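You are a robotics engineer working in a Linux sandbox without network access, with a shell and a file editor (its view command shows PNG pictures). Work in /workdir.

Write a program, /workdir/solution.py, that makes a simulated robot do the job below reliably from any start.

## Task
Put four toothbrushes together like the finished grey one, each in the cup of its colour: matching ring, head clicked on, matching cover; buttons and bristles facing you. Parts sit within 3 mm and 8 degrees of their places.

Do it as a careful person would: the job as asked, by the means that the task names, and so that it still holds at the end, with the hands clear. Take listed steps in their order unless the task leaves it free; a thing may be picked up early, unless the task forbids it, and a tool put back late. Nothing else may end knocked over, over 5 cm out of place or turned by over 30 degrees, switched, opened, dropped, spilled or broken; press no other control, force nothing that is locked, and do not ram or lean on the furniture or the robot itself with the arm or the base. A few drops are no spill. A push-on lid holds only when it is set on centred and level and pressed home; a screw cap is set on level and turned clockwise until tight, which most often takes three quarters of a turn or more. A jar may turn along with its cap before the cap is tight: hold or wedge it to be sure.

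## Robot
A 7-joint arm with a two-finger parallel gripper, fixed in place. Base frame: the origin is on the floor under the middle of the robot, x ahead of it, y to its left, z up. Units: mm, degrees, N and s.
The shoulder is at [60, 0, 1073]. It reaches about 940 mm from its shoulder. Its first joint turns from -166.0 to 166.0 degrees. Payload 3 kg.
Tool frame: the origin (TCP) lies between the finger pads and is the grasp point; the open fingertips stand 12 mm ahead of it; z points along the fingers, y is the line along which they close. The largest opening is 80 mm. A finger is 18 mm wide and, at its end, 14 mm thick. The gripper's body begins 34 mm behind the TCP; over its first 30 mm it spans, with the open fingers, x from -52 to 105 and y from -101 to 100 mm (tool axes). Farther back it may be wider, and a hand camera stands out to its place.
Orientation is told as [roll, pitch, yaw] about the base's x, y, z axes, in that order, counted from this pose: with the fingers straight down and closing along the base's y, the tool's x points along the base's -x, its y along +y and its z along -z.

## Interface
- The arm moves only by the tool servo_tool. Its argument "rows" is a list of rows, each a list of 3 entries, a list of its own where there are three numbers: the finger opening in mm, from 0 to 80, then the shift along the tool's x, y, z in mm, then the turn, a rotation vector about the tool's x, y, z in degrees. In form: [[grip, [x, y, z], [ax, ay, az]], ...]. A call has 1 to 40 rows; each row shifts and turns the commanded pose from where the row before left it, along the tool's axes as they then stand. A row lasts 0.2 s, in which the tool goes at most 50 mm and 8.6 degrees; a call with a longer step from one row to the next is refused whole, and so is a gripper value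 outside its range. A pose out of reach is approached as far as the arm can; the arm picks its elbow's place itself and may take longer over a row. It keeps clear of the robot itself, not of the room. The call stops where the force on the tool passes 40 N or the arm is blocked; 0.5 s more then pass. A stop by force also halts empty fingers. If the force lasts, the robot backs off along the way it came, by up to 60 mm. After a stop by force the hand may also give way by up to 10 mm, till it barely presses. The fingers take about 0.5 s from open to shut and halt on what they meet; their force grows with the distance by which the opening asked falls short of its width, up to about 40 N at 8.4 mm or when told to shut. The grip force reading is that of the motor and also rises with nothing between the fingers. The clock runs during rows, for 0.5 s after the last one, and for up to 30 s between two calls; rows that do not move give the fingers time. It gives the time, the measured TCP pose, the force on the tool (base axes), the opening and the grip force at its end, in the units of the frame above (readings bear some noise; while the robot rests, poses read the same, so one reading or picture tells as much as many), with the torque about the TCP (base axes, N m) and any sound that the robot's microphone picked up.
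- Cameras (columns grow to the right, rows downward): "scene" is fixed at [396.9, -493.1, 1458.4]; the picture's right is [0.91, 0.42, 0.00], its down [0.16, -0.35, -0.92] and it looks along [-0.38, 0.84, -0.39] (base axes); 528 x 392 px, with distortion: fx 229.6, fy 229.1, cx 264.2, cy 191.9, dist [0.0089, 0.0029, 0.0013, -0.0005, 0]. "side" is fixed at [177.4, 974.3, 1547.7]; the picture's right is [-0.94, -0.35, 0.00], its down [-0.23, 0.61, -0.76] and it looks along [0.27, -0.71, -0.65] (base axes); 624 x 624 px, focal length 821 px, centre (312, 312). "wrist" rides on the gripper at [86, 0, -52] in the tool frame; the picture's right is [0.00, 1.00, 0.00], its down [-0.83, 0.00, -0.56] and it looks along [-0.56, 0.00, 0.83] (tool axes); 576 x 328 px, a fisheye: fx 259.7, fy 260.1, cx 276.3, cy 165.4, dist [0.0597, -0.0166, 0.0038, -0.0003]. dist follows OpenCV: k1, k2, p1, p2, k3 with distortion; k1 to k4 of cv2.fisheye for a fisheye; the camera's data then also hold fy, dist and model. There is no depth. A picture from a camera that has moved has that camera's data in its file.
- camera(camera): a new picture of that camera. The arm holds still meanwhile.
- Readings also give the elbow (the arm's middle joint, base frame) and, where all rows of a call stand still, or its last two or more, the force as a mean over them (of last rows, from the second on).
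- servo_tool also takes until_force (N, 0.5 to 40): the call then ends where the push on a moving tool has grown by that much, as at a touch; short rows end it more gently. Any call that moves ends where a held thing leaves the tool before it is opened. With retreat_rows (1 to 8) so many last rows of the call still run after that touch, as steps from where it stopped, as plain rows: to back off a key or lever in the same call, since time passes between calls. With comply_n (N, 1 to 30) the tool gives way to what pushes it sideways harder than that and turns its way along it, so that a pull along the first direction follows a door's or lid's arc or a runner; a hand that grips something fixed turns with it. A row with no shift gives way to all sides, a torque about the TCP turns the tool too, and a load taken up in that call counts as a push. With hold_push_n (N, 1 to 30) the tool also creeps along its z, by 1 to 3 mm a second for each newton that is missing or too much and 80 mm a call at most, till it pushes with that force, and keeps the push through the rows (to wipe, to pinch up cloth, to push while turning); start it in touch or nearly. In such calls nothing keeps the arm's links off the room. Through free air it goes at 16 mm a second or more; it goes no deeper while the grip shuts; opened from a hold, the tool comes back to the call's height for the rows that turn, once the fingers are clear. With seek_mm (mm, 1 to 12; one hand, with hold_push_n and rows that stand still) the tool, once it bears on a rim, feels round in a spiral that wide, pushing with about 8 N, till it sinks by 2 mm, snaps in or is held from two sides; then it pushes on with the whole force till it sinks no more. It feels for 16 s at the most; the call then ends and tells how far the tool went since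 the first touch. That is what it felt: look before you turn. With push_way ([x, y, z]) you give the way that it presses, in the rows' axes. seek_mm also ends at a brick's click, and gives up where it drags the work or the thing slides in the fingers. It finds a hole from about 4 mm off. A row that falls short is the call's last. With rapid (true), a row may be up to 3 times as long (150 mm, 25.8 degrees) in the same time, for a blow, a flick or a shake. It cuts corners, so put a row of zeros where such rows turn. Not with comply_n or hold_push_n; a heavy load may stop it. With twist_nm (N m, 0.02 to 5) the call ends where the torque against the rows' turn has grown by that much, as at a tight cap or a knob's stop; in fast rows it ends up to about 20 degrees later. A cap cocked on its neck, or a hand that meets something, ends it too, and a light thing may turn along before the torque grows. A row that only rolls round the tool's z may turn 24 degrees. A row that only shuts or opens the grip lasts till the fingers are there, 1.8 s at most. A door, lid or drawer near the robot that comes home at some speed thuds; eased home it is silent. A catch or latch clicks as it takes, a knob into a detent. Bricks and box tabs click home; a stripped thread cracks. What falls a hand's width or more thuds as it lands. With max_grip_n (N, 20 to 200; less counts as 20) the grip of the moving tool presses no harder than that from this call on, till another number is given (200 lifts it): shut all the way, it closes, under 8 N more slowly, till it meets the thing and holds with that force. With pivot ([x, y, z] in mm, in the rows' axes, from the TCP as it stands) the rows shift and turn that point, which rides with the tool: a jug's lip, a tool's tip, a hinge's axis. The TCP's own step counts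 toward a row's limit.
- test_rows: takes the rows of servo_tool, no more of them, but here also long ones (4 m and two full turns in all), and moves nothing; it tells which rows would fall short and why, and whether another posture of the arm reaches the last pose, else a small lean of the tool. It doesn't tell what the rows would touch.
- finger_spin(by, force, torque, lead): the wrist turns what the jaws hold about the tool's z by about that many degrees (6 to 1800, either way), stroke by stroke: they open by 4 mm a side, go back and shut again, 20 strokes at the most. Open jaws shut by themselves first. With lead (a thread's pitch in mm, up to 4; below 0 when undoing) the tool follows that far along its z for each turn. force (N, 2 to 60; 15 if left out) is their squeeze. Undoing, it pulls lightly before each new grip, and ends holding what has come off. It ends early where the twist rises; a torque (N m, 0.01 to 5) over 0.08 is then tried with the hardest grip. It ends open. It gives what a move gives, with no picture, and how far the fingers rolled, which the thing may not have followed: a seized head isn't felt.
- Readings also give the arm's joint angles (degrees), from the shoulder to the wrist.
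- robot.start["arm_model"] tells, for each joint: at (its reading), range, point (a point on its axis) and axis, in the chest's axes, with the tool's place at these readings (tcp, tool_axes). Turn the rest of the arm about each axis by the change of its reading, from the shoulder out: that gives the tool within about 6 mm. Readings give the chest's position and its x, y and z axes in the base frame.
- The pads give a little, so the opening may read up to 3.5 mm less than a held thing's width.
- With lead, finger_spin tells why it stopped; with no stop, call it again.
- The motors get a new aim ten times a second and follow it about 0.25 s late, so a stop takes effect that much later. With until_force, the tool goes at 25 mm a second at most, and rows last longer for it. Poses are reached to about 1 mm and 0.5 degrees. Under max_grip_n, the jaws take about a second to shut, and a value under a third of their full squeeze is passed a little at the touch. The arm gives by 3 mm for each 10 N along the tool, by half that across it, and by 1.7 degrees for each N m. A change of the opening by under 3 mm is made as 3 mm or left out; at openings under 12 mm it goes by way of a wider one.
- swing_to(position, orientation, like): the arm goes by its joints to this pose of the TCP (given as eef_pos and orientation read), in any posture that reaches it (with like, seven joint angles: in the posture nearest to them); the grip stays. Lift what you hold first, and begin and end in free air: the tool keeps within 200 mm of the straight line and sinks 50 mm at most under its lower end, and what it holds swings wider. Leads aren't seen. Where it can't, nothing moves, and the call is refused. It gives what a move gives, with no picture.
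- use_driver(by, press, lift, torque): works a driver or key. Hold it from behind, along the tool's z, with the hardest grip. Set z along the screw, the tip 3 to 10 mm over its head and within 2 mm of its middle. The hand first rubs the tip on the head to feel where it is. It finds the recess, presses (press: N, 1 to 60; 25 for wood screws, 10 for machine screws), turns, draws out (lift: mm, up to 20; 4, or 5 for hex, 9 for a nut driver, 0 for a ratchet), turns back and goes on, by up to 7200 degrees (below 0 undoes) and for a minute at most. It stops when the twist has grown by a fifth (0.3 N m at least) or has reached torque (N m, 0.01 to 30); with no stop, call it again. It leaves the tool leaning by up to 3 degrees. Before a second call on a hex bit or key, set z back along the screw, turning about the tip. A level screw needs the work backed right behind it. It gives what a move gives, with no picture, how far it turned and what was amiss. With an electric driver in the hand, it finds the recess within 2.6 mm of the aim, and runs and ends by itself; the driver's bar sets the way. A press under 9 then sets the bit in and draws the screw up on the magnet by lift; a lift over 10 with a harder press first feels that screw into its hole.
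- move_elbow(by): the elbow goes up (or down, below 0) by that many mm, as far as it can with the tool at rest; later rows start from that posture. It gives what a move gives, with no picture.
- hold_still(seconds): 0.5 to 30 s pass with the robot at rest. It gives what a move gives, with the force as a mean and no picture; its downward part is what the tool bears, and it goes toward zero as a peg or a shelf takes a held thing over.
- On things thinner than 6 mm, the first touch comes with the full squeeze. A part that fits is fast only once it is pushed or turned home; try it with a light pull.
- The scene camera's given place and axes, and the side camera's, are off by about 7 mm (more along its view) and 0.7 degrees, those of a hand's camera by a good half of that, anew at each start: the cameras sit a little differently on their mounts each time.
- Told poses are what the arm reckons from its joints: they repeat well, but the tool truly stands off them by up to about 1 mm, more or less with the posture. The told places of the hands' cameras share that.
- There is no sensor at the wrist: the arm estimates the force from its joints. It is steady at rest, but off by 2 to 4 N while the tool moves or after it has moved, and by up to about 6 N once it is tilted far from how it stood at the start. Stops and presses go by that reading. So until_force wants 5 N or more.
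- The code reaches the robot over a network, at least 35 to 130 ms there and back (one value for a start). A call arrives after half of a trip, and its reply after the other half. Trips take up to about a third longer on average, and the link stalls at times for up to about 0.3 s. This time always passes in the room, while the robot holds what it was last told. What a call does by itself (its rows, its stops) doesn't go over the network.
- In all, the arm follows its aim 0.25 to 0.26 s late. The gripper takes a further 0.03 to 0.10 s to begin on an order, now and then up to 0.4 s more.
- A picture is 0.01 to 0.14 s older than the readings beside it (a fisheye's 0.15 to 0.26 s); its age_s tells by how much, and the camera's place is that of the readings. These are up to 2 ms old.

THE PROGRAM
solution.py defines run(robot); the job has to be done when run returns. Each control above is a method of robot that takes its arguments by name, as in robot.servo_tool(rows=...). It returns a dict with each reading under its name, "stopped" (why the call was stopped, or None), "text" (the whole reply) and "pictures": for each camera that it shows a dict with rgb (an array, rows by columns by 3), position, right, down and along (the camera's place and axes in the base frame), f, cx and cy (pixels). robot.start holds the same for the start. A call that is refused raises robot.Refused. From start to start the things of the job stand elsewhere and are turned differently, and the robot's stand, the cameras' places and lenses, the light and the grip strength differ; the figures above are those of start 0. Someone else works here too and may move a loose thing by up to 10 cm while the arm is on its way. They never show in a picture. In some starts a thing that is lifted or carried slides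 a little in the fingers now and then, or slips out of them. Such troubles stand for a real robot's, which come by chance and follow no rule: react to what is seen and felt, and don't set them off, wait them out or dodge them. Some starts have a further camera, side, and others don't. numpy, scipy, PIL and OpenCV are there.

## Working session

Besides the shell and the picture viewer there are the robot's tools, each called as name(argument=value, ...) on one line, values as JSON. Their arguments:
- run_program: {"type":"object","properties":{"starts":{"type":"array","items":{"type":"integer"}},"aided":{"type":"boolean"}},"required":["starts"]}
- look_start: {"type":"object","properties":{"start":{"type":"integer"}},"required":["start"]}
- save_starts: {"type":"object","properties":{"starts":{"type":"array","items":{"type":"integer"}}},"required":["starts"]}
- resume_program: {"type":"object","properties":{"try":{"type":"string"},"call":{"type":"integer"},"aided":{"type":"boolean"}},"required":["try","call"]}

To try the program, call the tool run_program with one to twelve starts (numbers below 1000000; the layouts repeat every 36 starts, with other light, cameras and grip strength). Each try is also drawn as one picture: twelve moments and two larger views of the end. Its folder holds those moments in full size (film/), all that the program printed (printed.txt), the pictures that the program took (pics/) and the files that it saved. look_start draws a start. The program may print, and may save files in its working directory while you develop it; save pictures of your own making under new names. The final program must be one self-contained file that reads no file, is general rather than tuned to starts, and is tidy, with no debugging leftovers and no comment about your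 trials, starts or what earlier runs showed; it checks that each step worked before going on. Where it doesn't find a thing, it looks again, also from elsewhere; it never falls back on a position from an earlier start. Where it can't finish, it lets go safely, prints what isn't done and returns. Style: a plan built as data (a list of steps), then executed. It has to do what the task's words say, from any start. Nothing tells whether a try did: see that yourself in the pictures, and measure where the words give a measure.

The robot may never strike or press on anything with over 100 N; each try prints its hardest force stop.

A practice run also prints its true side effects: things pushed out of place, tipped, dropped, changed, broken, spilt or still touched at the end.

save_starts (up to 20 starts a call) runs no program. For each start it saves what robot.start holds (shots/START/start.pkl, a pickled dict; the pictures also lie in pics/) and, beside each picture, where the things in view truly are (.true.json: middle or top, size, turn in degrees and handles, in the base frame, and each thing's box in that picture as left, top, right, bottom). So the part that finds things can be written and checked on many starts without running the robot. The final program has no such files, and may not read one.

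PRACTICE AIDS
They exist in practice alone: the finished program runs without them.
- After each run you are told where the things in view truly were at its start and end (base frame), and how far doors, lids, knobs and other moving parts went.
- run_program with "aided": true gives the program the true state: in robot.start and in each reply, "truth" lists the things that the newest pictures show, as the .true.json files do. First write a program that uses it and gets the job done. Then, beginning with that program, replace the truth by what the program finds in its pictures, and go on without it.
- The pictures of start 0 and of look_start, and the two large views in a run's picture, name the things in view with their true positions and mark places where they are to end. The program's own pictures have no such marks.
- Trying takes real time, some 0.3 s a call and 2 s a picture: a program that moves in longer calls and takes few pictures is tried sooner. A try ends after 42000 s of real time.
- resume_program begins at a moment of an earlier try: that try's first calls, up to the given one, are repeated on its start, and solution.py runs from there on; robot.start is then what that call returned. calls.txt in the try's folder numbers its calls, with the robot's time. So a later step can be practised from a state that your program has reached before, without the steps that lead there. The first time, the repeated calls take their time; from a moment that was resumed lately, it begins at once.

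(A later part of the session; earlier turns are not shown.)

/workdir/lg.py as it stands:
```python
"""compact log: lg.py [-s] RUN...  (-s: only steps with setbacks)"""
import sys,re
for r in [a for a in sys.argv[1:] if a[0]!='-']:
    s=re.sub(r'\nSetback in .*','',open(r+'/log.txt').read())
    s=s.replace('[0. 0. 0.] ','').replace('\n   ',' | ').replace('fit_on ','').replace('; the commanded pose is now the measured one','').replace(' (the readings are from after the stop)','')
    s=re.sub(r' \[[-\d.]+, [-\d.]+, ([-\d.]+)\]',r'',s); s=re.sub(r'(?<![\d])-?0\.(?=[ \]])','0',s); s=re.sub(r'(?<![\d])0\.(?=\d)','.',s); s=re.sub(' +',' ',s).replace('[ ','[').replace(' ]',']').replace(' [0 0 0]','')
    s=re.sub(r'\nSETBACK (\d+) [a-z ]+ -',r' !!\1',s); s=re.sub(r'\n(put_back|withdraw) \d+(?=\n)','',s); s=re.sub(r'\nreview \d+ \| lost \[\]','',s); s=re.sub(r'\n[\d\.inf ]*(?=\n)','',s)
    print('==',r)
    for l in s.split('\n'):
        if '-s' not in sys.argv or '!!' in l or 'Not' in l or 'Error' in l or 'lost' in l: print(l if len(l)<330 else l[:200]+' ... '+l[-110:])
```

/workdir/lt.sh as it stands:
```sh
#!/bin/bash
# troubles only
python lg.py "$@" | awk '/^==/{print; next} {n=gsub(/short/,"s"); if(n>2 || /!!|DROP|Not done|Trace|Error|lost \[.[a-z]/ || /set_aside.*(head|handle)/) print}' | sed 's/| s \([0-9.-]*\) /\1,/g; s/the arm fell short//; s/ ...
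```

run_program(starts=[2017,2018,2028,2029,2030,2031,2032,2033,2034,2035,2036,2037], aided=true)

```text
start 2017: the program ran to its end; ended at 823 s after 416 calls; force stops 0; side effects: none; picture: runs/040_start2017/film.png
truly, at the start (base frame, mm): toothbrush handle middle [467.0, 506.0, 950.0], turned -45.0 degrees; marker ring middle [299.0, 413.0, 864.0], turned 89.0 degrees; bristle cover middle [304.0, 475.0, 882.0], turned 122.0 degrees; toothbrush handle middle [428.0, 545.0, 950.0], turned -45.0 degrees; marker ring middle [517.0, 511.0, 864.0], turned -134.0 degrees; bristle cover middle [267.0, 494.0, 882.0], turned 33.0 degrees; toothbrush handle middle [388.0, 585.0, 950.0], turned -45.0 degrees; marker ring middle [621.0, 366.0, 864.0], turned 142.0 degrees; bristle cover middle [511.0, 409.0, 873.0], turned -104.0 degrees; toothbrush handle middle [507.0, 466.0, 950.0], turned -45.0 degrees; marker ring middle [397.0, 429.0, 872.0], turned -40.0 degrees; bristle cover middle [414.0, 301.0, 874.0], turned 92.0 degrees; brush head middle [350.0, 546.0, 910.0], turned -45.0 degrees; brush head middle [389.0, 507.0, 910.0], turned -45.0 degrees; brush head middle [429.0, 467.0, 910.0], turned -45.0 degrees; brush head middle [468.0, 427.0, 910.0], turned -45.0 degrees
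truly, at the end (base frame, mm): toothbrush handle middle [526.0, 349.0, 958.0], turned -45.0 degrees; marker ring middle [527.0, 349.0, 1015.0], turned 133.0 degrees; bristle cover middle [523.0, 347.0, 1092.0], turned 135.0 degrees; toothbrush handle middle [562.0, 315.0, 958.0], turned -45.0 degrees; marker ring middle [563.0, 315.0, 1015.0], turned 69.0 degrees; bristle cover middle [560.0, 312.0, 1092.0], turned -45.0 degrees; toothbrush handle middle [598.0, 280.0, 958.0], turned -45.0 degrees; marker ring middle [598.0, 280.0, 1015.0], turned -28.0 degrees; bristle cover middle [595.0, 277.0, 1092.0], turned -45.0 degrees; toothbrush handle middle [632.0, 243.0, 958.0], turned -45.0 degrees; marker ring middle [632.0, 244.0, 1015.0], turned -158.0 degrees; bristle cover middle [630.0, 241.0, 1092.0], turned 135.0 degrees; brush head middle [525.0, 348.0, 1062.0], turned -45.0 degrees; brush head middle [561.0, 313.0, 1062.0], turned -45.0 degrees; brush head middle [596.0, 278.0, 1062.0], turned -45.0 degrees; brush head middle [631.0, 241.0, 1062.0], turned -45.0 degrees

start 2018: the program ran to its end; ended at 896 s after 497 calls; force stops 1, the hardest at 40 N; side effects: none; picture: runs/040_start2018/film.png
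truly, at the start (base frame, mm): toothbrush handle middle [503.0, 470.0, 950.0], turned -45.0 degrees; marker ring middle [410.0, 402.0, 872.0], turned 4.0 degrees; bristle cover middle [395.0, 308.0, 870.0], turned -69.0 degrees; toothbrush handle middle [463.0, 510.0, 950.0], turned -45.0 degrees; marker ring middle [468.0, 324.0, 872.0], turned -180.0 degrees; bristle cover middle [344.0, 347.0, 874.0], turned -131.0 degrees; toothbrush handle middle [423.0, 550.0, 950.0], turned -45.0 degrees; marker ring middle [486.0, 243.0, 864.0], turned 57.0 degrees; bristle cover middle [509.0, 212.0, 874.0], turned -62.0 degrees; toothbrush handle middle [542.0, 431.0, 950.0], turned -45.0 degrees; marker ring middle [330.0, 472.0, 872.0], turned -126.0 degrees; bristle cover middle [628.0, 402.0, 874.0], turned 73.0 degrees; brush head middle [385.0, 511.0, 910.0], turned -45.0 degrees; brush head middle [424.0, 471.0, 910.0], turned -45.0 degrees; brush head middle [464.0, 432.0, 910.0], turned -45.0 degrees; brush head middle [504.0, 392.0, 910.0], turned -45.0 degrees
truly, at the end (base frame, mm): toothbrush handle middle [561.0, 315.0, 958.0], turned -45.0 degrees; marker ring middle [561.0, 315.0, 1015.0], turned 65.0 degrees; bristle cover middle [559.0, 313.0, 1092.0], turned 135.0 degrees; toothbrush handle middle [597.0, 279.0, 958.0], turned -47.0 degrees; marker ring middle [597.0, 280.0, 1015.0], turned 134.0 degrees; bristle cover middle [595.0, 276.0, 1092.0], turned -45.0 degrees; toothbrush handle middle [632.0, 245.0, 958.0], turned -45.0 degrees; marker ring middle [632.0, 245.0, 1015.0], turned 162.0 degrees; bristle cover middle [630.0, 242.0, 1092.0], turned -45.0 degrees; toothbrush handle middle [668.0, 208.0, 958.0], turned -45.0 degrees; marker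 ring middle [668.0, 209.0, 1015.0], turned -157.0 degrees; bristle cover middle [665.0, 206.0, 1092.0], turned -45.0 degrees; brush head middle [560.0, 313.0, 1062.0], turned -45.0 degrees; brush head middle [595.0, 277.0, 1062.0], turned -45.0 degrees; brush head middle [631.0, 243.0, 1062.0], turned -45.0 degrees; brush head middle [666.0, 206.0, 1062.0], turned -44.0 degrees

start 2028: the program ran to its end; ended at 1425 s after 729 calls; force stops 0; side effects: none; picture: runs/040_start2028/film.png
truly, at the start (base frame, mm): toothbrush handle middle [432.0, 470.0, 950.0], turned -45.0 degrees; marker ring middle [586.0, 368.0, 864.0], turned 72.0 degrees; bristle cover middle [247.0, 366.0, 874.0], turned -176.0 degrees; toothbrush handle middle [392.0, 510.0, 950.0], turned -45.0 degrees; marker ring middle [462.0, 226.0, 864.0], turned -107.0 degrees; bristle cover middle [397.0, 238.0, 874.0], turned -47.0 degrees; toothbrush handle middle [353.0, 549.0, 950.0], turned -45.0 degrees; marker ring middle [534.0, 382.0, 864.0], turned 38.0 degrees; bristle cover middle [355.0, 407.0, 882.0], turned 19.0 degrees; toothbrush handle middle [472.0, 431.0, 950.0], turned -45.0 degrees; marker ring middle [322.0, 367.0, 872.0], turned 76.0 degrees; bristle cover middle [205.0, 431.0, 874.0], turned 103.0 degrees; brush head middle [314.0, 511.0, 910.0], turned -45.0 degrees; brush head middle [354.0, 471.0, 910.0], turned -45.0 degrees; brush head middle [394.0, 432.0, 910.0], turned -45.0 degrees; brush head middle [433.0, 392.0, 910.0], turned -45.0 degrees
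truly, at the end (base frame, mm): toothbrush handle middle [491.0, 315.0, 958.0], turned -45.0 degrees; marker ring middle [491.0, 315.0, 1015.0], turned 117.0 degrees; bristle cover middle [489.0, 312.0, 1092.0], turned 135.0 degrees; toothbrush handle middle [527.0, 279.0, 958.0], turned -44.0 degrees; marker ring middle [528.0, 279.0, 1015.0], turned -74.0 degrees; bristle cover middle [524.0, 277.0, 1092.0], turned -44.0 degrees; toothbrush handle middle [562.0, 244.0, 958.0], turned -45.0 degrees; marker ring middle [562.0, 245.0, 1015.0], turned 10.0 degrees; bristle cover middle [559.0, 241.0, 1092.0], turned 136.0 degrees; toothbrush handle middle [597.0, 209.0, 958.0], turned -45.0 degrees; marker ring middle [597.0, 209.0, 1015.0], turned 101.0 degrees; bristle cover middle [595.0, 206.0, 1092.0], turned -45.0 degrees; brush head middle [489.0, 313.0, 1062.0], turned -45.0 degrees; brush head middle [525.0, 277.0, 1062.0], turned -45.0 degrees; brush head middle [560.0, 243.0, 1062.0], turned -45.0 degrees; brush head middle [595.0, 207.0, 1062.0], turned -45.0 degrees

start 2029: the program ran to its end; ended at 745 s after 370 calls; force stops 0; side effects: none; picture: runs/040_start2029/film.png
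truly, at the start (base frame, mm): toothbrush handle middle [504.0, 485.0, 950.0], turned -44.0 degrees; marker ring middle [380.0, 377.0, 872.0], turned -179.0 degrees; bristle cover middle [441.0, 333.0, 882.0], turned 27.0 degrees; toothbrush handle middle [463.0, 524.0, 950.0], turned -44.0 degrees; marker ring middle [302.0, 400.0, 864.0], turned 128.0 degrees; bristle cover middle [405.0, 299.0, 874.0], turned -42.0 degrees; toothbrush handle middle [423.0, 562.0, 950.0], turned -44.0 degrees; marker ring middle [545.0, 383.0, 864.0], turned -47.0 degrees; bristle cover middle [468.0, 278.0, 874.0], turned 17.0 degrees; toothbrush handle middle [544.0, 446.0, 950.0], turned -44.0 degrees; marker ring middle [543.0, 222.0, 864.0], turned 156.0 degrees; bristle cover middle [623.0, 365.0, 874.0], turned 129.0 degrees; brush head middle [385.0, 523.0, 910.0], turned -44.0 degrees; brush head middle [426.0, 484.0, 910.0], turned -44.0 degrees; brush head middle [466.0, 445.0, 910.0], turned -44.0 degrees; brush head middle [507.0, 407.0, 910.0], turned -44.0 degrees
truly, at the end (base frame, mm): toothbrush handle middle [562.0, 315.0, 958.0], turned -45.0 degrees; marker ring middle [561.0, 315.0, 1015.0], turned -149.0 degrees; bristle cover middle [560.0, 311.0, 1092.0], turned 135.0 degrees; toothbrush handle middle [598.0, 279.0, 958.0], turned -45.0 degrees; marker ring middle [598.0, 280.0, 1015.0], turned 83.0 degrees; bristle cover middle [595.0, 276.0, 1092.0], turned -45.0 degrees; toothbrush handle middle [633.0, 244.0, 958.0], turned -45.0 degrees; marker ring middle [633.0, 245.0, 1015.0], turned -151.0 degrees; bristle cover middle [631.0, 241.0, 1092.0], turned 135.0 degrees; toothbrush handle middle [668.0, 209.0, 958.0], turned -45.0 degrees;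 marker ring middle [668.0, 209.0, 1015.0], turned -160.0 degrees; bristle cover middle [666.0, 206.0, 1092.0], turned 135.0 degrees; brush head middle [560.0, 313.0, 1062.0], turned -45.0 degrees; brush head middle [596.0, 278.0, 1062.0], turned -45.0 degrees; brush head middle [631.0, 242.0, 1062.0], turned -45.0 degrees; brush head middle [667.0, 207.0, 1062.0], turned -45.0 degrees

start 2030: the program ran to its end; ended at 753 s after 383 calls; force stops 0; side effects: none; picture: runs/040_start2030/film.png
truly, at the start (base frame, mm): toothbrush handle middle [573.0, 541.0, 950.0], turned -45.0 degrees; marker ring middle [387.0, 570.0, 864.0], turned -120.0 degrees; bristle cover middle [720.0, 430.0, 874.0], turned -156.0 degrees; toothbrush handle middle [534.0, 581.0, 950.0], turned -45.0 degrees; marker ring middle [555.0, 317.0, 864.0], turned 157.0 degrees; bristle cover middle [532.0, 444.0, 882.0], turned -65.0 degrees; toothbrush handle middle [494.0, 620.0, 950.0], turned -45.0 degrees; marker ring middle [424.0, 453.0, 872.0], turned -16.0 degrees; bristle cover middle [600.0, 311.0, 874.0], turned 138.0 degrees; toothbrush handle middle [613.0, 502.0, 950.0], turned -45.0 degrees; marker ring middle [323.0, 501.0, 864.0], turned -69.0 degrees; bristle cover middle [782.0, 389.0, 874.0], turned 166.0 degrees; brush head middle [455.0, 582.0, 910.0], turned -45.0 degrees; brush head middle [495.0, 542.0, 910.0], turned -45.0 degrees; brush head middle [535.0, 503.0, 910.0], turned -45.0 degrees; brush head middle [574.0, 463.0, 910.0], turned -45.0 degrees
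truly, at the end (base frame, mm): toothbrush handle middle [633.0, 385.0, 958.0], turned -45.0 degrees; marker ring middle [632.0, 385.0, 1015.0], turned 89.0 degrees; bristle cover middle [630.0, 382.0, 1092.0], turned 135.0 degrees; toothbrush handle middle [667.0, 350.0, 958.0], turned -45.0 degrees; marker ring middle [668.0, 350.0, 1015.0], turned -129.0 degrees; bristle cover middle [665.0, 347.0, 1092.0], turned -45.0 degrees; toothbrush handle middle [703.0, 314.0, 958.0], turned -45.0 degrees; marker ring middle [703.0, 315.0, 1015.0], turned -46.0 degrees; bristle cover middle [701.0, 311.0, 1092.0], turned 135.0 degrees; toothbrush handle middle [739.0, 279.0, 958.0], turned -45.0 degrees; marker ring middle [739.0, 278.0, 1015.0], turned -118.0 degrees; bristle cover middle [736.0, 276.0, 1092.0], turned 135.0 degrees; brush head middle [631.0, 383.0, 1062.0], turned -45.0 degrees; brush head middle [666.0, 348.0, 1062.0], turned -45.0 degrees; brush head middle [702.0, 313.0, 1062.0], turned -45.0 degrees; brush head middle [737.0, 277.0, 1062.0], turned -45.0 degrees

start 2031: the program ran to its end; ended at 773 s after 387 calls; force stops 0; side effects: none; picture: runs/040_start2031/film.png
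truly, at the start (base frame, mm): toothbrush handle middle [585.0, 548.0, 950.0], turned -44.0 degrees; marker ring middle [613.0, 240.0, 864.0], turned -113.0 degrees; bristle cover middle [690.0, 435.0, 874.0], turned -141.0 degrees; toothbrush handle middle [545.0, 587.0, 950.0], turned -44.0 degrees; marker ring middle [395.0, 441.0, 864.0], turned -23.0 degrees; bristle cover middle [487.0, 498.0, 882.0], turned -50.0 degrees; toothbrush handle middle [505.0, 626.0, 950.0], turned -44.0 degrees; marker ring middle [416.0, 579.0, 870.0], turned 79.0 degrees; bristle cover middle [579.0, 301.0, 874.0], turned -97.0 degrees; toothbrush handle middle [626.0, 510.0, 950.0], turned -44.0 degrees; marker ring middle [528.0, 321.0, 864.0], turned 126.0 degrees; bristle cover middle [390.0, 531.0, 882.0], turned 161.0 degrees; brush head middle [467.0, 587.0, 910.0], turned -44.0 degrees; brush head middle [507.0, 548.0, 910.0], turned -44.0 degrees; brush head middle [548.0, 509.0, 910.0], turned -44.0 degrees; brush head middle [588.0, 470.0, 910.0], turned -44.0 degrees
truly, at the end (base frame, mm): toothbrush handle middle [633.0, 385.0, 958.0], turned -45.0 degrees; marker ring middle [633.0, 385.0, 1015.0], turned -83.0 degrees; bristle cover middle [630.0, 382.0, 1092.0], turned -45.0 degrees; toothbrush handle middle [668.0, 350.0, 958.0], turned -45.0 degrees; marker ring middle [668.0, 350.0, 1015.0], turned 14.0 degrees; bristle cover middle [664.0, 347.0, 1092.0], turned -45.0 degrees; toothbrush handle middle [703.0, 314.0, 958.0], turned -45.0 degrees; marker ring middle [703.0, 315.0, 1015.0], turned 45.0 degrees; bristle cover middle [701.0, 311.0, 1092.0], turned -45.0 degrees; toothbrush handle middle [738.0, 279.0, 958.0], turned -45.0 degrees; marker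 ring middle [737.0, 279.0, 1015.0], turned 156.0 degrees; bristle cover middle [735.0, 277.0, 1092.0], turned -45.0 degrees; brush head middle [631.0, 383.0, 1062.0], turned -45.0 degrees; brush head middle [666.0, 348.0, 1062.0], turned -45.0 degrees; brush head middle [702.0, 312.0, 1062.0], turned -45.0 degrees; brush head middle [736.0, 277.0, 1062.0], turned -45.0 degrees

start 2032: the program ran to its end; ended at 688 s after 352 calls; force stops 0; side effects: none; picture: runs/040_start2032/film.png
truly, at the start (base frame, mm): toothbrush handle middle [467.0, 576.0, 950.0], turned -45.0 degrees; marker ring middle [332.0, 496.0, 872.0], turned 85.0 degrees; bristle cover middle [429.0, 390.0, 874.0], turned 29.0 degrees; toothbrush handle middle [428.0, 616.0, 950.0], turned -45.0 degrees; marker ring middle [388.0, 456.0, 872.0], turned 128.0 degrees; bristle cover middle [344.0, 419.0, 874.0], turned -33.0 degrees; toothbrush handle middle [388.0, 655.0, 950.0], turned -45.0 degrees; marker ring middle [463.0, 351.0, 864.0], turned -47.0 degrees; bristle cover middle [312.0, 634.0, 874.0], turned 27.0 degrees; toothbrush handle middle [507.0, 537.0, 950.0], turned -45.0 degrees; marker ring middle [270.0, 594.0, 864.0], turned 36.0 degrees; bristle cover middle [351.0, 547.0, 882.0], turned -5.0 degrees; brush head middle [350.0, 617.0, 910.0], turned -45.0 degrees; brush head middle [389.0, 577.0, 910.0], turned -45.0 degrees; brush head middle [429.0, 538.0, 910.0], turned -45.0 degrees; brush head middle [468.0, 498.0, 910.0], turned -45.0 degrees
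truly, at the end (base frame, mm): toothbrush handle middle [527.0, 421.0, 958.0], turned -45.0 degrees; marker ring middle [527.0, 421.0, 1015.0], turned 81.0 degrees; bristle cover middle [525.0, 418.0, 1092.0], turned 135.0 degrees; toothbrush handle middle [562.0, 385.0, 958.0], turned -45.0 degrees; marker ring middle [562.0, 385.0, 1015.0], turned 126.0 degrees; bristle cover middle [559.0, 381.0, 1092.0], turned -45.0 degrees; toothbrush handle middle [598.0, 350.0, 958.0], turned -45.0 degrees; marker ring middle [599.0, 350.0, 1015.0], turned 58.0 degrees; bristle cover middle [595.0, 347.0, 1092.0], turned -45.0 degrees; toothbrush handle middle [633.0, 314.0, 958.0], turned -50.0 degrees; marker ring middle [633.0, 314.0, 1015.0], turned -22.0 degrees; bristle cover middle [629.0, 312.0, 1092.0], turned -45.0 degrees; brush head middle [525.0, 419.0, 1062.0], turned -45.0 degrees; brush head middle [560.0, 383.0, 1062.0], turned -45.0 degrees; brush head middle [596.0, 348.0, 1062.0], turned -45.0 degrees; brush head middle [631.0, 312.0, 1062.0], turned -45.0 degrees

start 2033: the program ran to its end; ended at 887 s after 447 calls; force stops 0; side effects: none; picture: runs/040_start2033/film.png
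truly, at the start (base frame, mm): toothbrush handle middle [503.0, 400.0, 950.0], turned -45.0 degrees; marker ring middle [406.0, 325.0, 872.0], turned 59.0 degrees; bristle cover middle [346.0, 274.0, 869.0], turned 37.0 degrees; toothbrush handle middle [463.0, 439.0, 950.0], turned -45.0 degrees; marker ring middle [392.0, 238.0, 864.0], turned -87.0 degrees; bristle cover middle [681.0, 261.0, 874.0], turned 79.0 degrees; toothbrush handle middle [424.0, 479.0, 950.0], turned -45.0 degrees; marker ring middle [641.0, 295.0, 864.0], turned -103.0 degrees; bristle cover middle [604.0, 321.0, 874.0], turned -121.0 degrees; toothbrush handle middle [542.0, 360.0, 950.0], turned -45.0 degrees; marker ring middle [469.0, 286.0, 872.0], turned 78.0 degrees; bristle cover middle [444.0, 179.0, 874.0], turned 147.0 degrees; brush head middle [385.0, 440.0, 910.0], turned -45.0 degrees; brush head middle [425.0, 401.0, 910.0], turned -45.0 degrees; brush head middle [464.0, 361.0, 910.0], turned -45.0 degrees; brush head middle [504.0, 321.0, 910.0], turned -45.0 degrees
truly, at the end (base frame, mm): toothbrush handle middle [562.0, 244.0, 958.0], turned -45.0 degrees; marker ring middle [563.0, 244.0, 1015.0], turned 24.0 degrees; bristle cover middle [560.0, 241.0, 1092.0], turned 135.0 degrees; toothbrush handle middle [597.0, 209.0, 958.0], turned -45.0 degrees; marker ring middle [598.0, 209.0, 1015.0], turned -132.0 degrees; bristle cover middle [594.0, 206.0, 1092.0], turned -45.0 degrees; toothbrush handle middle [633.0, 174.0, 958.0], turned -45.0 degrees; marker ring middle [633.0, 174.0, 1015.0], turned 14.0 degrees; bristle cover middle [630.0, 170.0, 1092.0], turned 135.0 degrees; toothbrush handle middle [668.0, 138.0, 958.0], turned -45.0 degrees; marker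 ring middle [667.0, 138.0, 1015.0], turned -48.0 degrees; bristle cover middle [665.0, 135.0, 1092.0], turned 135.0 degrees; brush head middle [561.0, 242.0, 1062.0], turned -45.0 degrees; brush head middle [595.0, 207.0, 1062.0], turned -45.0 degrees; brush head middle [631.0, 172.0, 1062.0], turned -45.0 degrees; brush head middle [666.0, 137.0, 1062.0], turned -45.0 degrees

start 2034: the program ran to its end; ended at 658 s after 338 calls; force stops 0; side effects: none; picture: runs/040_start2034/film.png
truly, at the start (base frame, mm): toothbrush handle middle [467.0, 506.0, 950.0], turned -45.0 degrees; marker ring middle [518.0, 511.0, 864.0], turned -145.0 degrees; bristle cover middle [301.0, 453.0, 882.0], turned -50.0 degrees; toothbrush handle middle [428.0, 545.0, 950.0], turned -45.0 degrees; marker ring middle [407.0, 440.0, 872.0], turned -44.0 degrees; bristle cover middle [314.0, 373.0, 874.0], turned -110.0 degrees; toothbrush handle middle [388.0, 585.0, 950.0], turned -45.0 degrees; marker ring middle [484.0, 280.0, 864.0], turned 142.0 degrees; bristle cover middle [516.0, 226.0, 874.0], turned -177.0 degrees; toothbrush handle middle [507.0, 466.0, 950.0], turned -45.0 degrees; marker ring middle [456.0, 380.0, 872.0], turned -106.0 degrees; bristle cover middle [288.0, 542.0, 874.0], turned 167.0 degrees; brush head middle [350.0, 546.0, 910.0], turned -45.0 degrees; brush head middle [389.0, 507.0, 910.0], turned -45.0 degrees; brush head middle [429.0, 467.0, 910.0], turned -45.0 degrees; brush head middle [468.0, 427.0, 910.0], turned -45.0 degrees
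truly, at the end (base frame, mm): toothbrush handle middle [526.0, 349.0, 958.0], turned -45.0 degrees; marker ring middle [527.0, 350.0, 1015.0], turned 95.0 degrees; bristle cover middle [524.0, 346.0, 1092.0], turned -45.0 degrees; toothbrush handle middle [562.0, 314.0, 958.0], turned -45.0 degrees; marker ring middle [563.0, 315.0, 1015.0], turned 61.0 degrees; bristle cover middle [559.0, 312.0, 1092.0], turned -45.0 degrees; toothbrush handle middle [597.0, 280.0, 958.0], turned -45.0 degrees; marker ring middle [597.0, 280.0, 1015.0], turned 171.0 degrees; bristle cover middle [595.0, 277.0, 1092.0], turned -45.0 degrees; toothbrush handle middle [632.0, 245.0, 958.0], turned -45.0 degrees; marker ring middle [632.0, 244.0, 1015.0], turned 120.0 degrees; bristle cover middle [629.0, 242.0, 1092.0], turned -45.0 degrees; brush head middle [525.0, 348.0, 1062.0], turned -45.0 degrees; brush head middle [560.0, 313.0, 1062.0], turned -44.0 degrees; brush head middle [595.0, 278.0, 1062.0], turned -45.0 degrees; brush head middle [631.0, 243.0, 1062.0], turned -45.0 degrees

start 2035: the program ran to its end; ended at 822 s after 424 calls; force stops 0; side effects: none; picture: runs/040_start2035/film.png
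truly, at the start (base frame, mm): toothbrush handle middle [609.0, 506.0, 950.0], turned -45.0 degrees; marker ring middle [568.0, 398.0, 872.0], turned 120.0 degrees; bristle cover middle [399.0, 426.0, 874.0], turned -57.0 degrees; toothbrush handle middle [569.0, 545.0, 950.0], turned -45.0 degrees; marker ring middle [464.0, 521.0, 872.0], turned 120.0 degrees; bristle cover middle [665.0, 213.0, 874.0], turned 150.0 degrees; toothbrush handle middle [529.0, 585.0, 950.0], turned -45.0 degrees; marker ring middle [520.0, 342.0, 870.0], turned -45.0 degrees; bristle cover middle [795.0, 352.0, 874.0], turned -25.0 degrees; toothbrush handle middle [648.0, 466.0, 950.0], turned -45.0 degrees; marker ring middle [488.0, 365.0, 864.0], turned 46.0 degrees; bristle cover middle [770.0, 393.0, 874.0], turned 122.0 degrees; brush head middle [491.0, 546.0, 910.0], turned -45.0 degrees; brush head middle [530.0, 507.0, 910.0], turned -45.0 degrees; brush head middle [570.0, 467.0, 910.0], turned -45.0 degrees; brush head middle [610.0, 428.0, 910.0], turned -45.0 degrees
truly, at the end (base frame, mm): toothbrush handle middle [669.0, 350.0, 958.0], turned -44.0 degrees; marker ring middle [668.0, 351.0, 1015.0], turned 180.0 degrees; bristle cover middle [665.0, 347.0, 1092.0], turned -45.0 degrees; toothbrush handle middle [703.0, 315.0, 958.0], turned -45.0 degrees; marker ring middle [703.0, 314.0, 1015.0], turned -105.0 degrees; bristle cover middle [700.0, 312.0, 1092.0], turned 135.0 degrees; toothbrush handle middle [739.0, 279.0, 958.0], turned -45.0 degrees; marker ring middle [738.0, 280.0, 1015.0], turned -60.0 degrees; bristle cover middle [736.0, 276.0, 1092.0], turned 135.0 degrees; toothbrush handle middle [775.0, 245.0, 958.0], turned -46.0 degrees;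 marker ring middle [775.0, 244.0, 1015.0], turned 169.0 degrees; bristle cover middle [772.0, 242.0, 1092.0], turned -45.0 degrees; brush head middle [667.0, 349.0, 1062.0], turned -45.0 degrees; brush head middle [701.0, 313.0, 1062.0], turned -45.0 degrees; brush head middle [737.0, 277.0, 1062.0], turned -45.0 degrees; brush head middle [773.0, 243.0, 1062.0], turned -45.0 degrees

start 2036: the program ran to its end; ended at 1179 s after 598 calls; force stops 0; side effects: none; picture: runs/040_start2036/film.png
truly, at the start (base frame, mm): toothbrush handle middle [467.0, 576.0, 950.0], turned -45.0 degrees; marker ring middle [317.0, 466.0, 864.0], turned -36.0 degrees; bristle cover middle [643.0, 430.0, 874.0], turned 99.0 degrees; toothbrush handle middle [428.0, 616.0, 950.0], turned -45.0 degrees; marker ring middle [489.0, 350.0, 864.0], turned 164.0 degrees; bristle cover middle [606.0, 457.0, 874.0], turned -64.0 degrees; toothbrush handle middle [388.0, 655.0, 950.0], turned -45.0 degrees; marker ring middle [431.0, 367.0, 864.0], turned -3.0 degrees; bristle cover middle [564.0, 524.0, 874.0], turned -120.0 degrees; toothbrush handle middle [507.0, 537.0, 950.0], turned -45.0 degrees; marker ring middle [333.0, 658.0, 864.0], turned -165.0 degrees; bristle cover middle [395.0, 504.0, 882.0], turned -45.0 degrees; brush head middle [350.0, 617.0, 910.0], turned -45.0 degrees; brush head middle [389.0, 577.0, 910.0], turned -45.0 degrees; brush head middle [429.0, 538.0, 910.0], turned -45.0 degrees; brush head middle [468.0, 498.0, 910.0], turned -45.0 degrees
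truly, at the end (base frame, mm): toothbrush handle middle [526.0, 421.0, 958.0], turned -45.0 degrees; marker ring middle [526.0, 420.0, 1015.0], turned 13.0 degrees; bristle cover middle [524.0, 418.0, 1092.0], turned -45.0 degrees; toothbrush handle middle [562.0, 386.0, 958.0], turned -45.0 degrees; marker ring middle [563.0, 386.0, 1015.0], turned -163.0 degrees; bristle cover middle [560.0, 383.0, 1092.0], turned 135.0 degrees; toothbrush handle middle [597.0, 351.0, 958.0], turned -45.0 degrees; marker ring middle [597.0, 350.0, 1015.0], turned 101.0 degrees; bristle cover middle [594.0, 348.0, 1092.0], turned -45.0 degrees; toothbrush handle middle [633.0, 314.0, 958.0], turned -45.0 degrees; marker ring middle [632.0, 314.0, 1015.0], turned 120.0 degrees; bristle cover middle [630.0, 312.0, 1092.0], turned -45.0 degrees; brush head middle [524.0, 419.0, 1062.0], turned -45.0 degrees; brush head middle [561.0, 384.0, 1062.0], turned -45.0 degrees; brush head middle [595.0, 349.0, 1062.0], turned -45.0 degrees; brush head middle [631.0, 312.0, 1062.0], turned -45.0 degrees

start 2037: the program ran to its end; ended at 688 s after 357 calls; force stops 0; side effects: none; picture: runs/040_start2037/film.png
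truly, at the start (base frame, mm): toothbrush handle middle [432.0, 470.0, 950.0], turned -45.0 degrees; marker ring middle [195.0, 424.0, 864.0], turned -2.0 degrees; bristle cover middle [310.0, 399.0, 882.0], turned -18.0 degrees; toothbrush handle middle [392.0, 510.0, 950.0], turned -45.0 degrees; marker ring middle [465.0, 214.0, 864.0], turned -166.0 degrees; bristle cover middle [335.0, 593.0, 877.0], turned -163.0 degrees; toothbrush handle middle [353.0, 549.0, 950.0], turned -45.0 degrees; marker ring middle [385.0, 264.0, 864.0], turned -15.0 degrees; bristle cover middle [329.0, 299.0, 874.0], turned 58.0 degrees; toothbrush handle middle [472.0, 431.0, 950.0], turned -45.0 degrees; marker ring middle [261.0, 356.0, 864.0], turned -165.0 degrees; bristle cover middle [212.0, 467.0, 874.0], turned -166.0 degrees; brush head middle [314.0, 511.0, 910.0], turned -45.0 degrees; brush head middle [354.0, 471.0, 910.0], turned -45.0 degrees; brush head middle [394.0, 432.0, 910.0], turned -45.0 degrees; brush head middle [433.0, 392.0, 910.0], turned -45.0 degrees
truly, at the end (base frame, mm): toothbrush handle middle [491.0, 314.0, 958.0], turned -45.0 degrees; marker ring middle [491.0, 314.0, 1015.0], turned 55.0 degrees; bristle cover middle [489.0, 312.0, 1092.0], turned -45.0 degrees; toothbrush handle middle [526.0, 279.0, 958.0], turned -45.0 degrees; marker ring middle [526.0, 280.0, 1015.0], turned -136.0 degrees; bristle cover middle [523.0, 276.0, 1092.0], turned -45.0 degrees; toothbrush handle middle [562.0, 243.0, 958.0], turned -45.0 degrees; marker ring middle [561.0, 243.0, 1015.0], turned -74.0 degrees; bristle cover middle [559.0, 240.0, 1092.0], turned 135.0 degrees; toothbrush handle middle [597.0, 209.0, 958.0], turned -45.0 degrees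; marker ring middle [597.0, 209.0, 1015.0], turned -134.0 degrees; bristle cover middle [595.0, 206.0, 1092.0], turned 135.0 degrees; brush head middle [489.0, 312.0, 1062.0], turned -45.0 degrees; brush head middle [524.0, 277.0, 1062.0], turned -45.0 degrees; brush head middle [560.0, 242.0, 1062.0], turned -45.0 degrees; brush head middle [595.0, 207.0, 1062.0], turned -45.0 degrees
```

```bash
cd /workdir && ls && wc -l src/*.py && cp -r src bak/src040 && ./lt.sh runs/040_start* 2>&1 | head -150
```

```text
__pycache__
bak
build.py
cal0.py
carries.pkl
clean.py
col.py
crop.py
devlib.py
devsolution.py
dv.py
e1.py
e2.py
e3.py
e4.py
e5.py
ed.py
exp.py
exp.txt
fallen.pkl
fallen2.pkl
final.py
fing.py
fit0.py
hack_drop.py
layouts.pkl
lg.py
lt.sh
m3.npy
o1.txt
o2.txt
orth.py
peek.pkl
peek.py
peek2018.pkl
pics
pv.py
rec.py
resume.pkl
runs
sc3.pkl
sheet.py
shots
sol.py
solution.py
src
start0
summ.py
t1.py
t10.py
t11.py
t12.py
t13.py
t14.py
t15.py
t16.py
t17.py
t18.py
t19.py
t2.py
t20.py
t21.py
t22.py
t23.py
t24.py
t25.py
t26.py
t27.py
t3.py
t30.py
t31.py
t32.py
t33.py
t34.py
t35.py
t4.py
t40.py
t41.py
t42.py
t43.py
t44.py
t45.py
t46.py
t47.py
t48.py
t49.py
t5.py
t50.py
t51.py
t52.py
t53.py
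t54.py
t55.py
t56.py
t57.py
t58.py
t59.py
t6.py
t60.py
t61.py
t62.py
t63.py
t64.py
t65.py
t66.py
t66.txt
t67.py
t68.py
t69.py
t7.py
t70.py
t71.py
t72.py
t8.py
t9.py
tl.py
v
vis0.py
  179 src/a_base.py
  463 src/b_view.py
  159 src/c_arm.py
  220 src/d_room.py
  375 src/e_scene.py
  409 src/f_work.py
 1805 total
== runs/040_start2017
yellow ring yellow 149 | grasp 10 14 [(80, 0), (95, 0)] | w .0 !!157 the fingers closed to 0 mm
review 157 | lost ['yellow ring']
== runs/040_start2018
pink handle pink 90 | grasp 26 116 [(120, 40), (120, 40)] | w 23.9 | elbow 74 40 26.4,26.4,26.3,26.3,26.4,26.5,25.8,25.7,26.4,26.4,25.2,25.3,26.7,26.5,.9,| seen .76 [-.7 -1. .3]
yellow cover yellow 277 | grasp 10 23 [(29, 0), (45, 0)] | w 17.5 24.1,24.1,24.2,24.0,.2,| seen .98 [-.2 .1 1.2] [0 0 -1.]
pink cover pink 322 | grasp 7 16 [(49, 0), (135, 0)] | w 20.5 | hold .82 .37 [.3 0 15.2] [0 .8 0] 25.2,24.9,24.8,24.8,24.8,24.7,24.8,24.7,24.7,24.7,23.1,23.0,-.8,| seen .96 [.1 -.1 -1.1]
set_aside teal cover 357 | grasp 43 23 [(201, 50), (90, 27)] | w 17.7 !!372 the arm fell s ( 8: the held thing left the tool)
set_aside teal cover 403 | grasp 30 16 [(-12, 25), (120, 52)] | w 17.7 !!416 the arm fell s ( 6: the held thing left the tool)
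== runs/040_start2028
blue cover blue 234 | grasp 10 23 [(104, 0), (-45, 0)] | w 20.6 !!245 the arm fell s ( 7: the held thing left the tool)
blue cover blue 297 !!302 there is no room to grasp it
yellow cover yellow 389 | grasp 6 16 [(110, 0), (45, 0)] | w 17.7 !!398 the arm fell s ( 8: the held thing left the tool)
set_aside yellow cover 430 | grasp 57 16 [(150, 10), (210, 60)] | w 17.7 !!443 the arm fell s ( 5: the held thing left the tool)
blue cover blue 559 | elbow 72 44 !!565 there is no room to grasp it
== runs/040_start2029
== runs/040_start2030
== runs/040_start2031
== runs/040_start2032
pink cover pink 293 | grasp 10 23 [(57, 0), (45, 0)] | w 17.5 37.3,37.3,37.1,37.1,37.0,36.9,36.9,36.8,36.8,36.6,36.3,10.9,| seen .9 [.3 0 -1.5]
== runs/040_start2033
blue ring blue 124 !!129 it is not where it was
review 129 | lost ['blue ring']
== runs/040_start2034
== runs/040_start2035
== runs/040_start2036
set_aside pink cover 67 | grasp 6 16 [(27, 0), (60, 0)] !!75 something is in the way of the fingers
review 75 | lost ['teal cover']
set_aside yellow cover 160 !!165 it is not where it was
review 165 | lost ['yellow cover']
teal cover teal 490 !!495 there is no room to grasp it
== runs/040_start2037
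```

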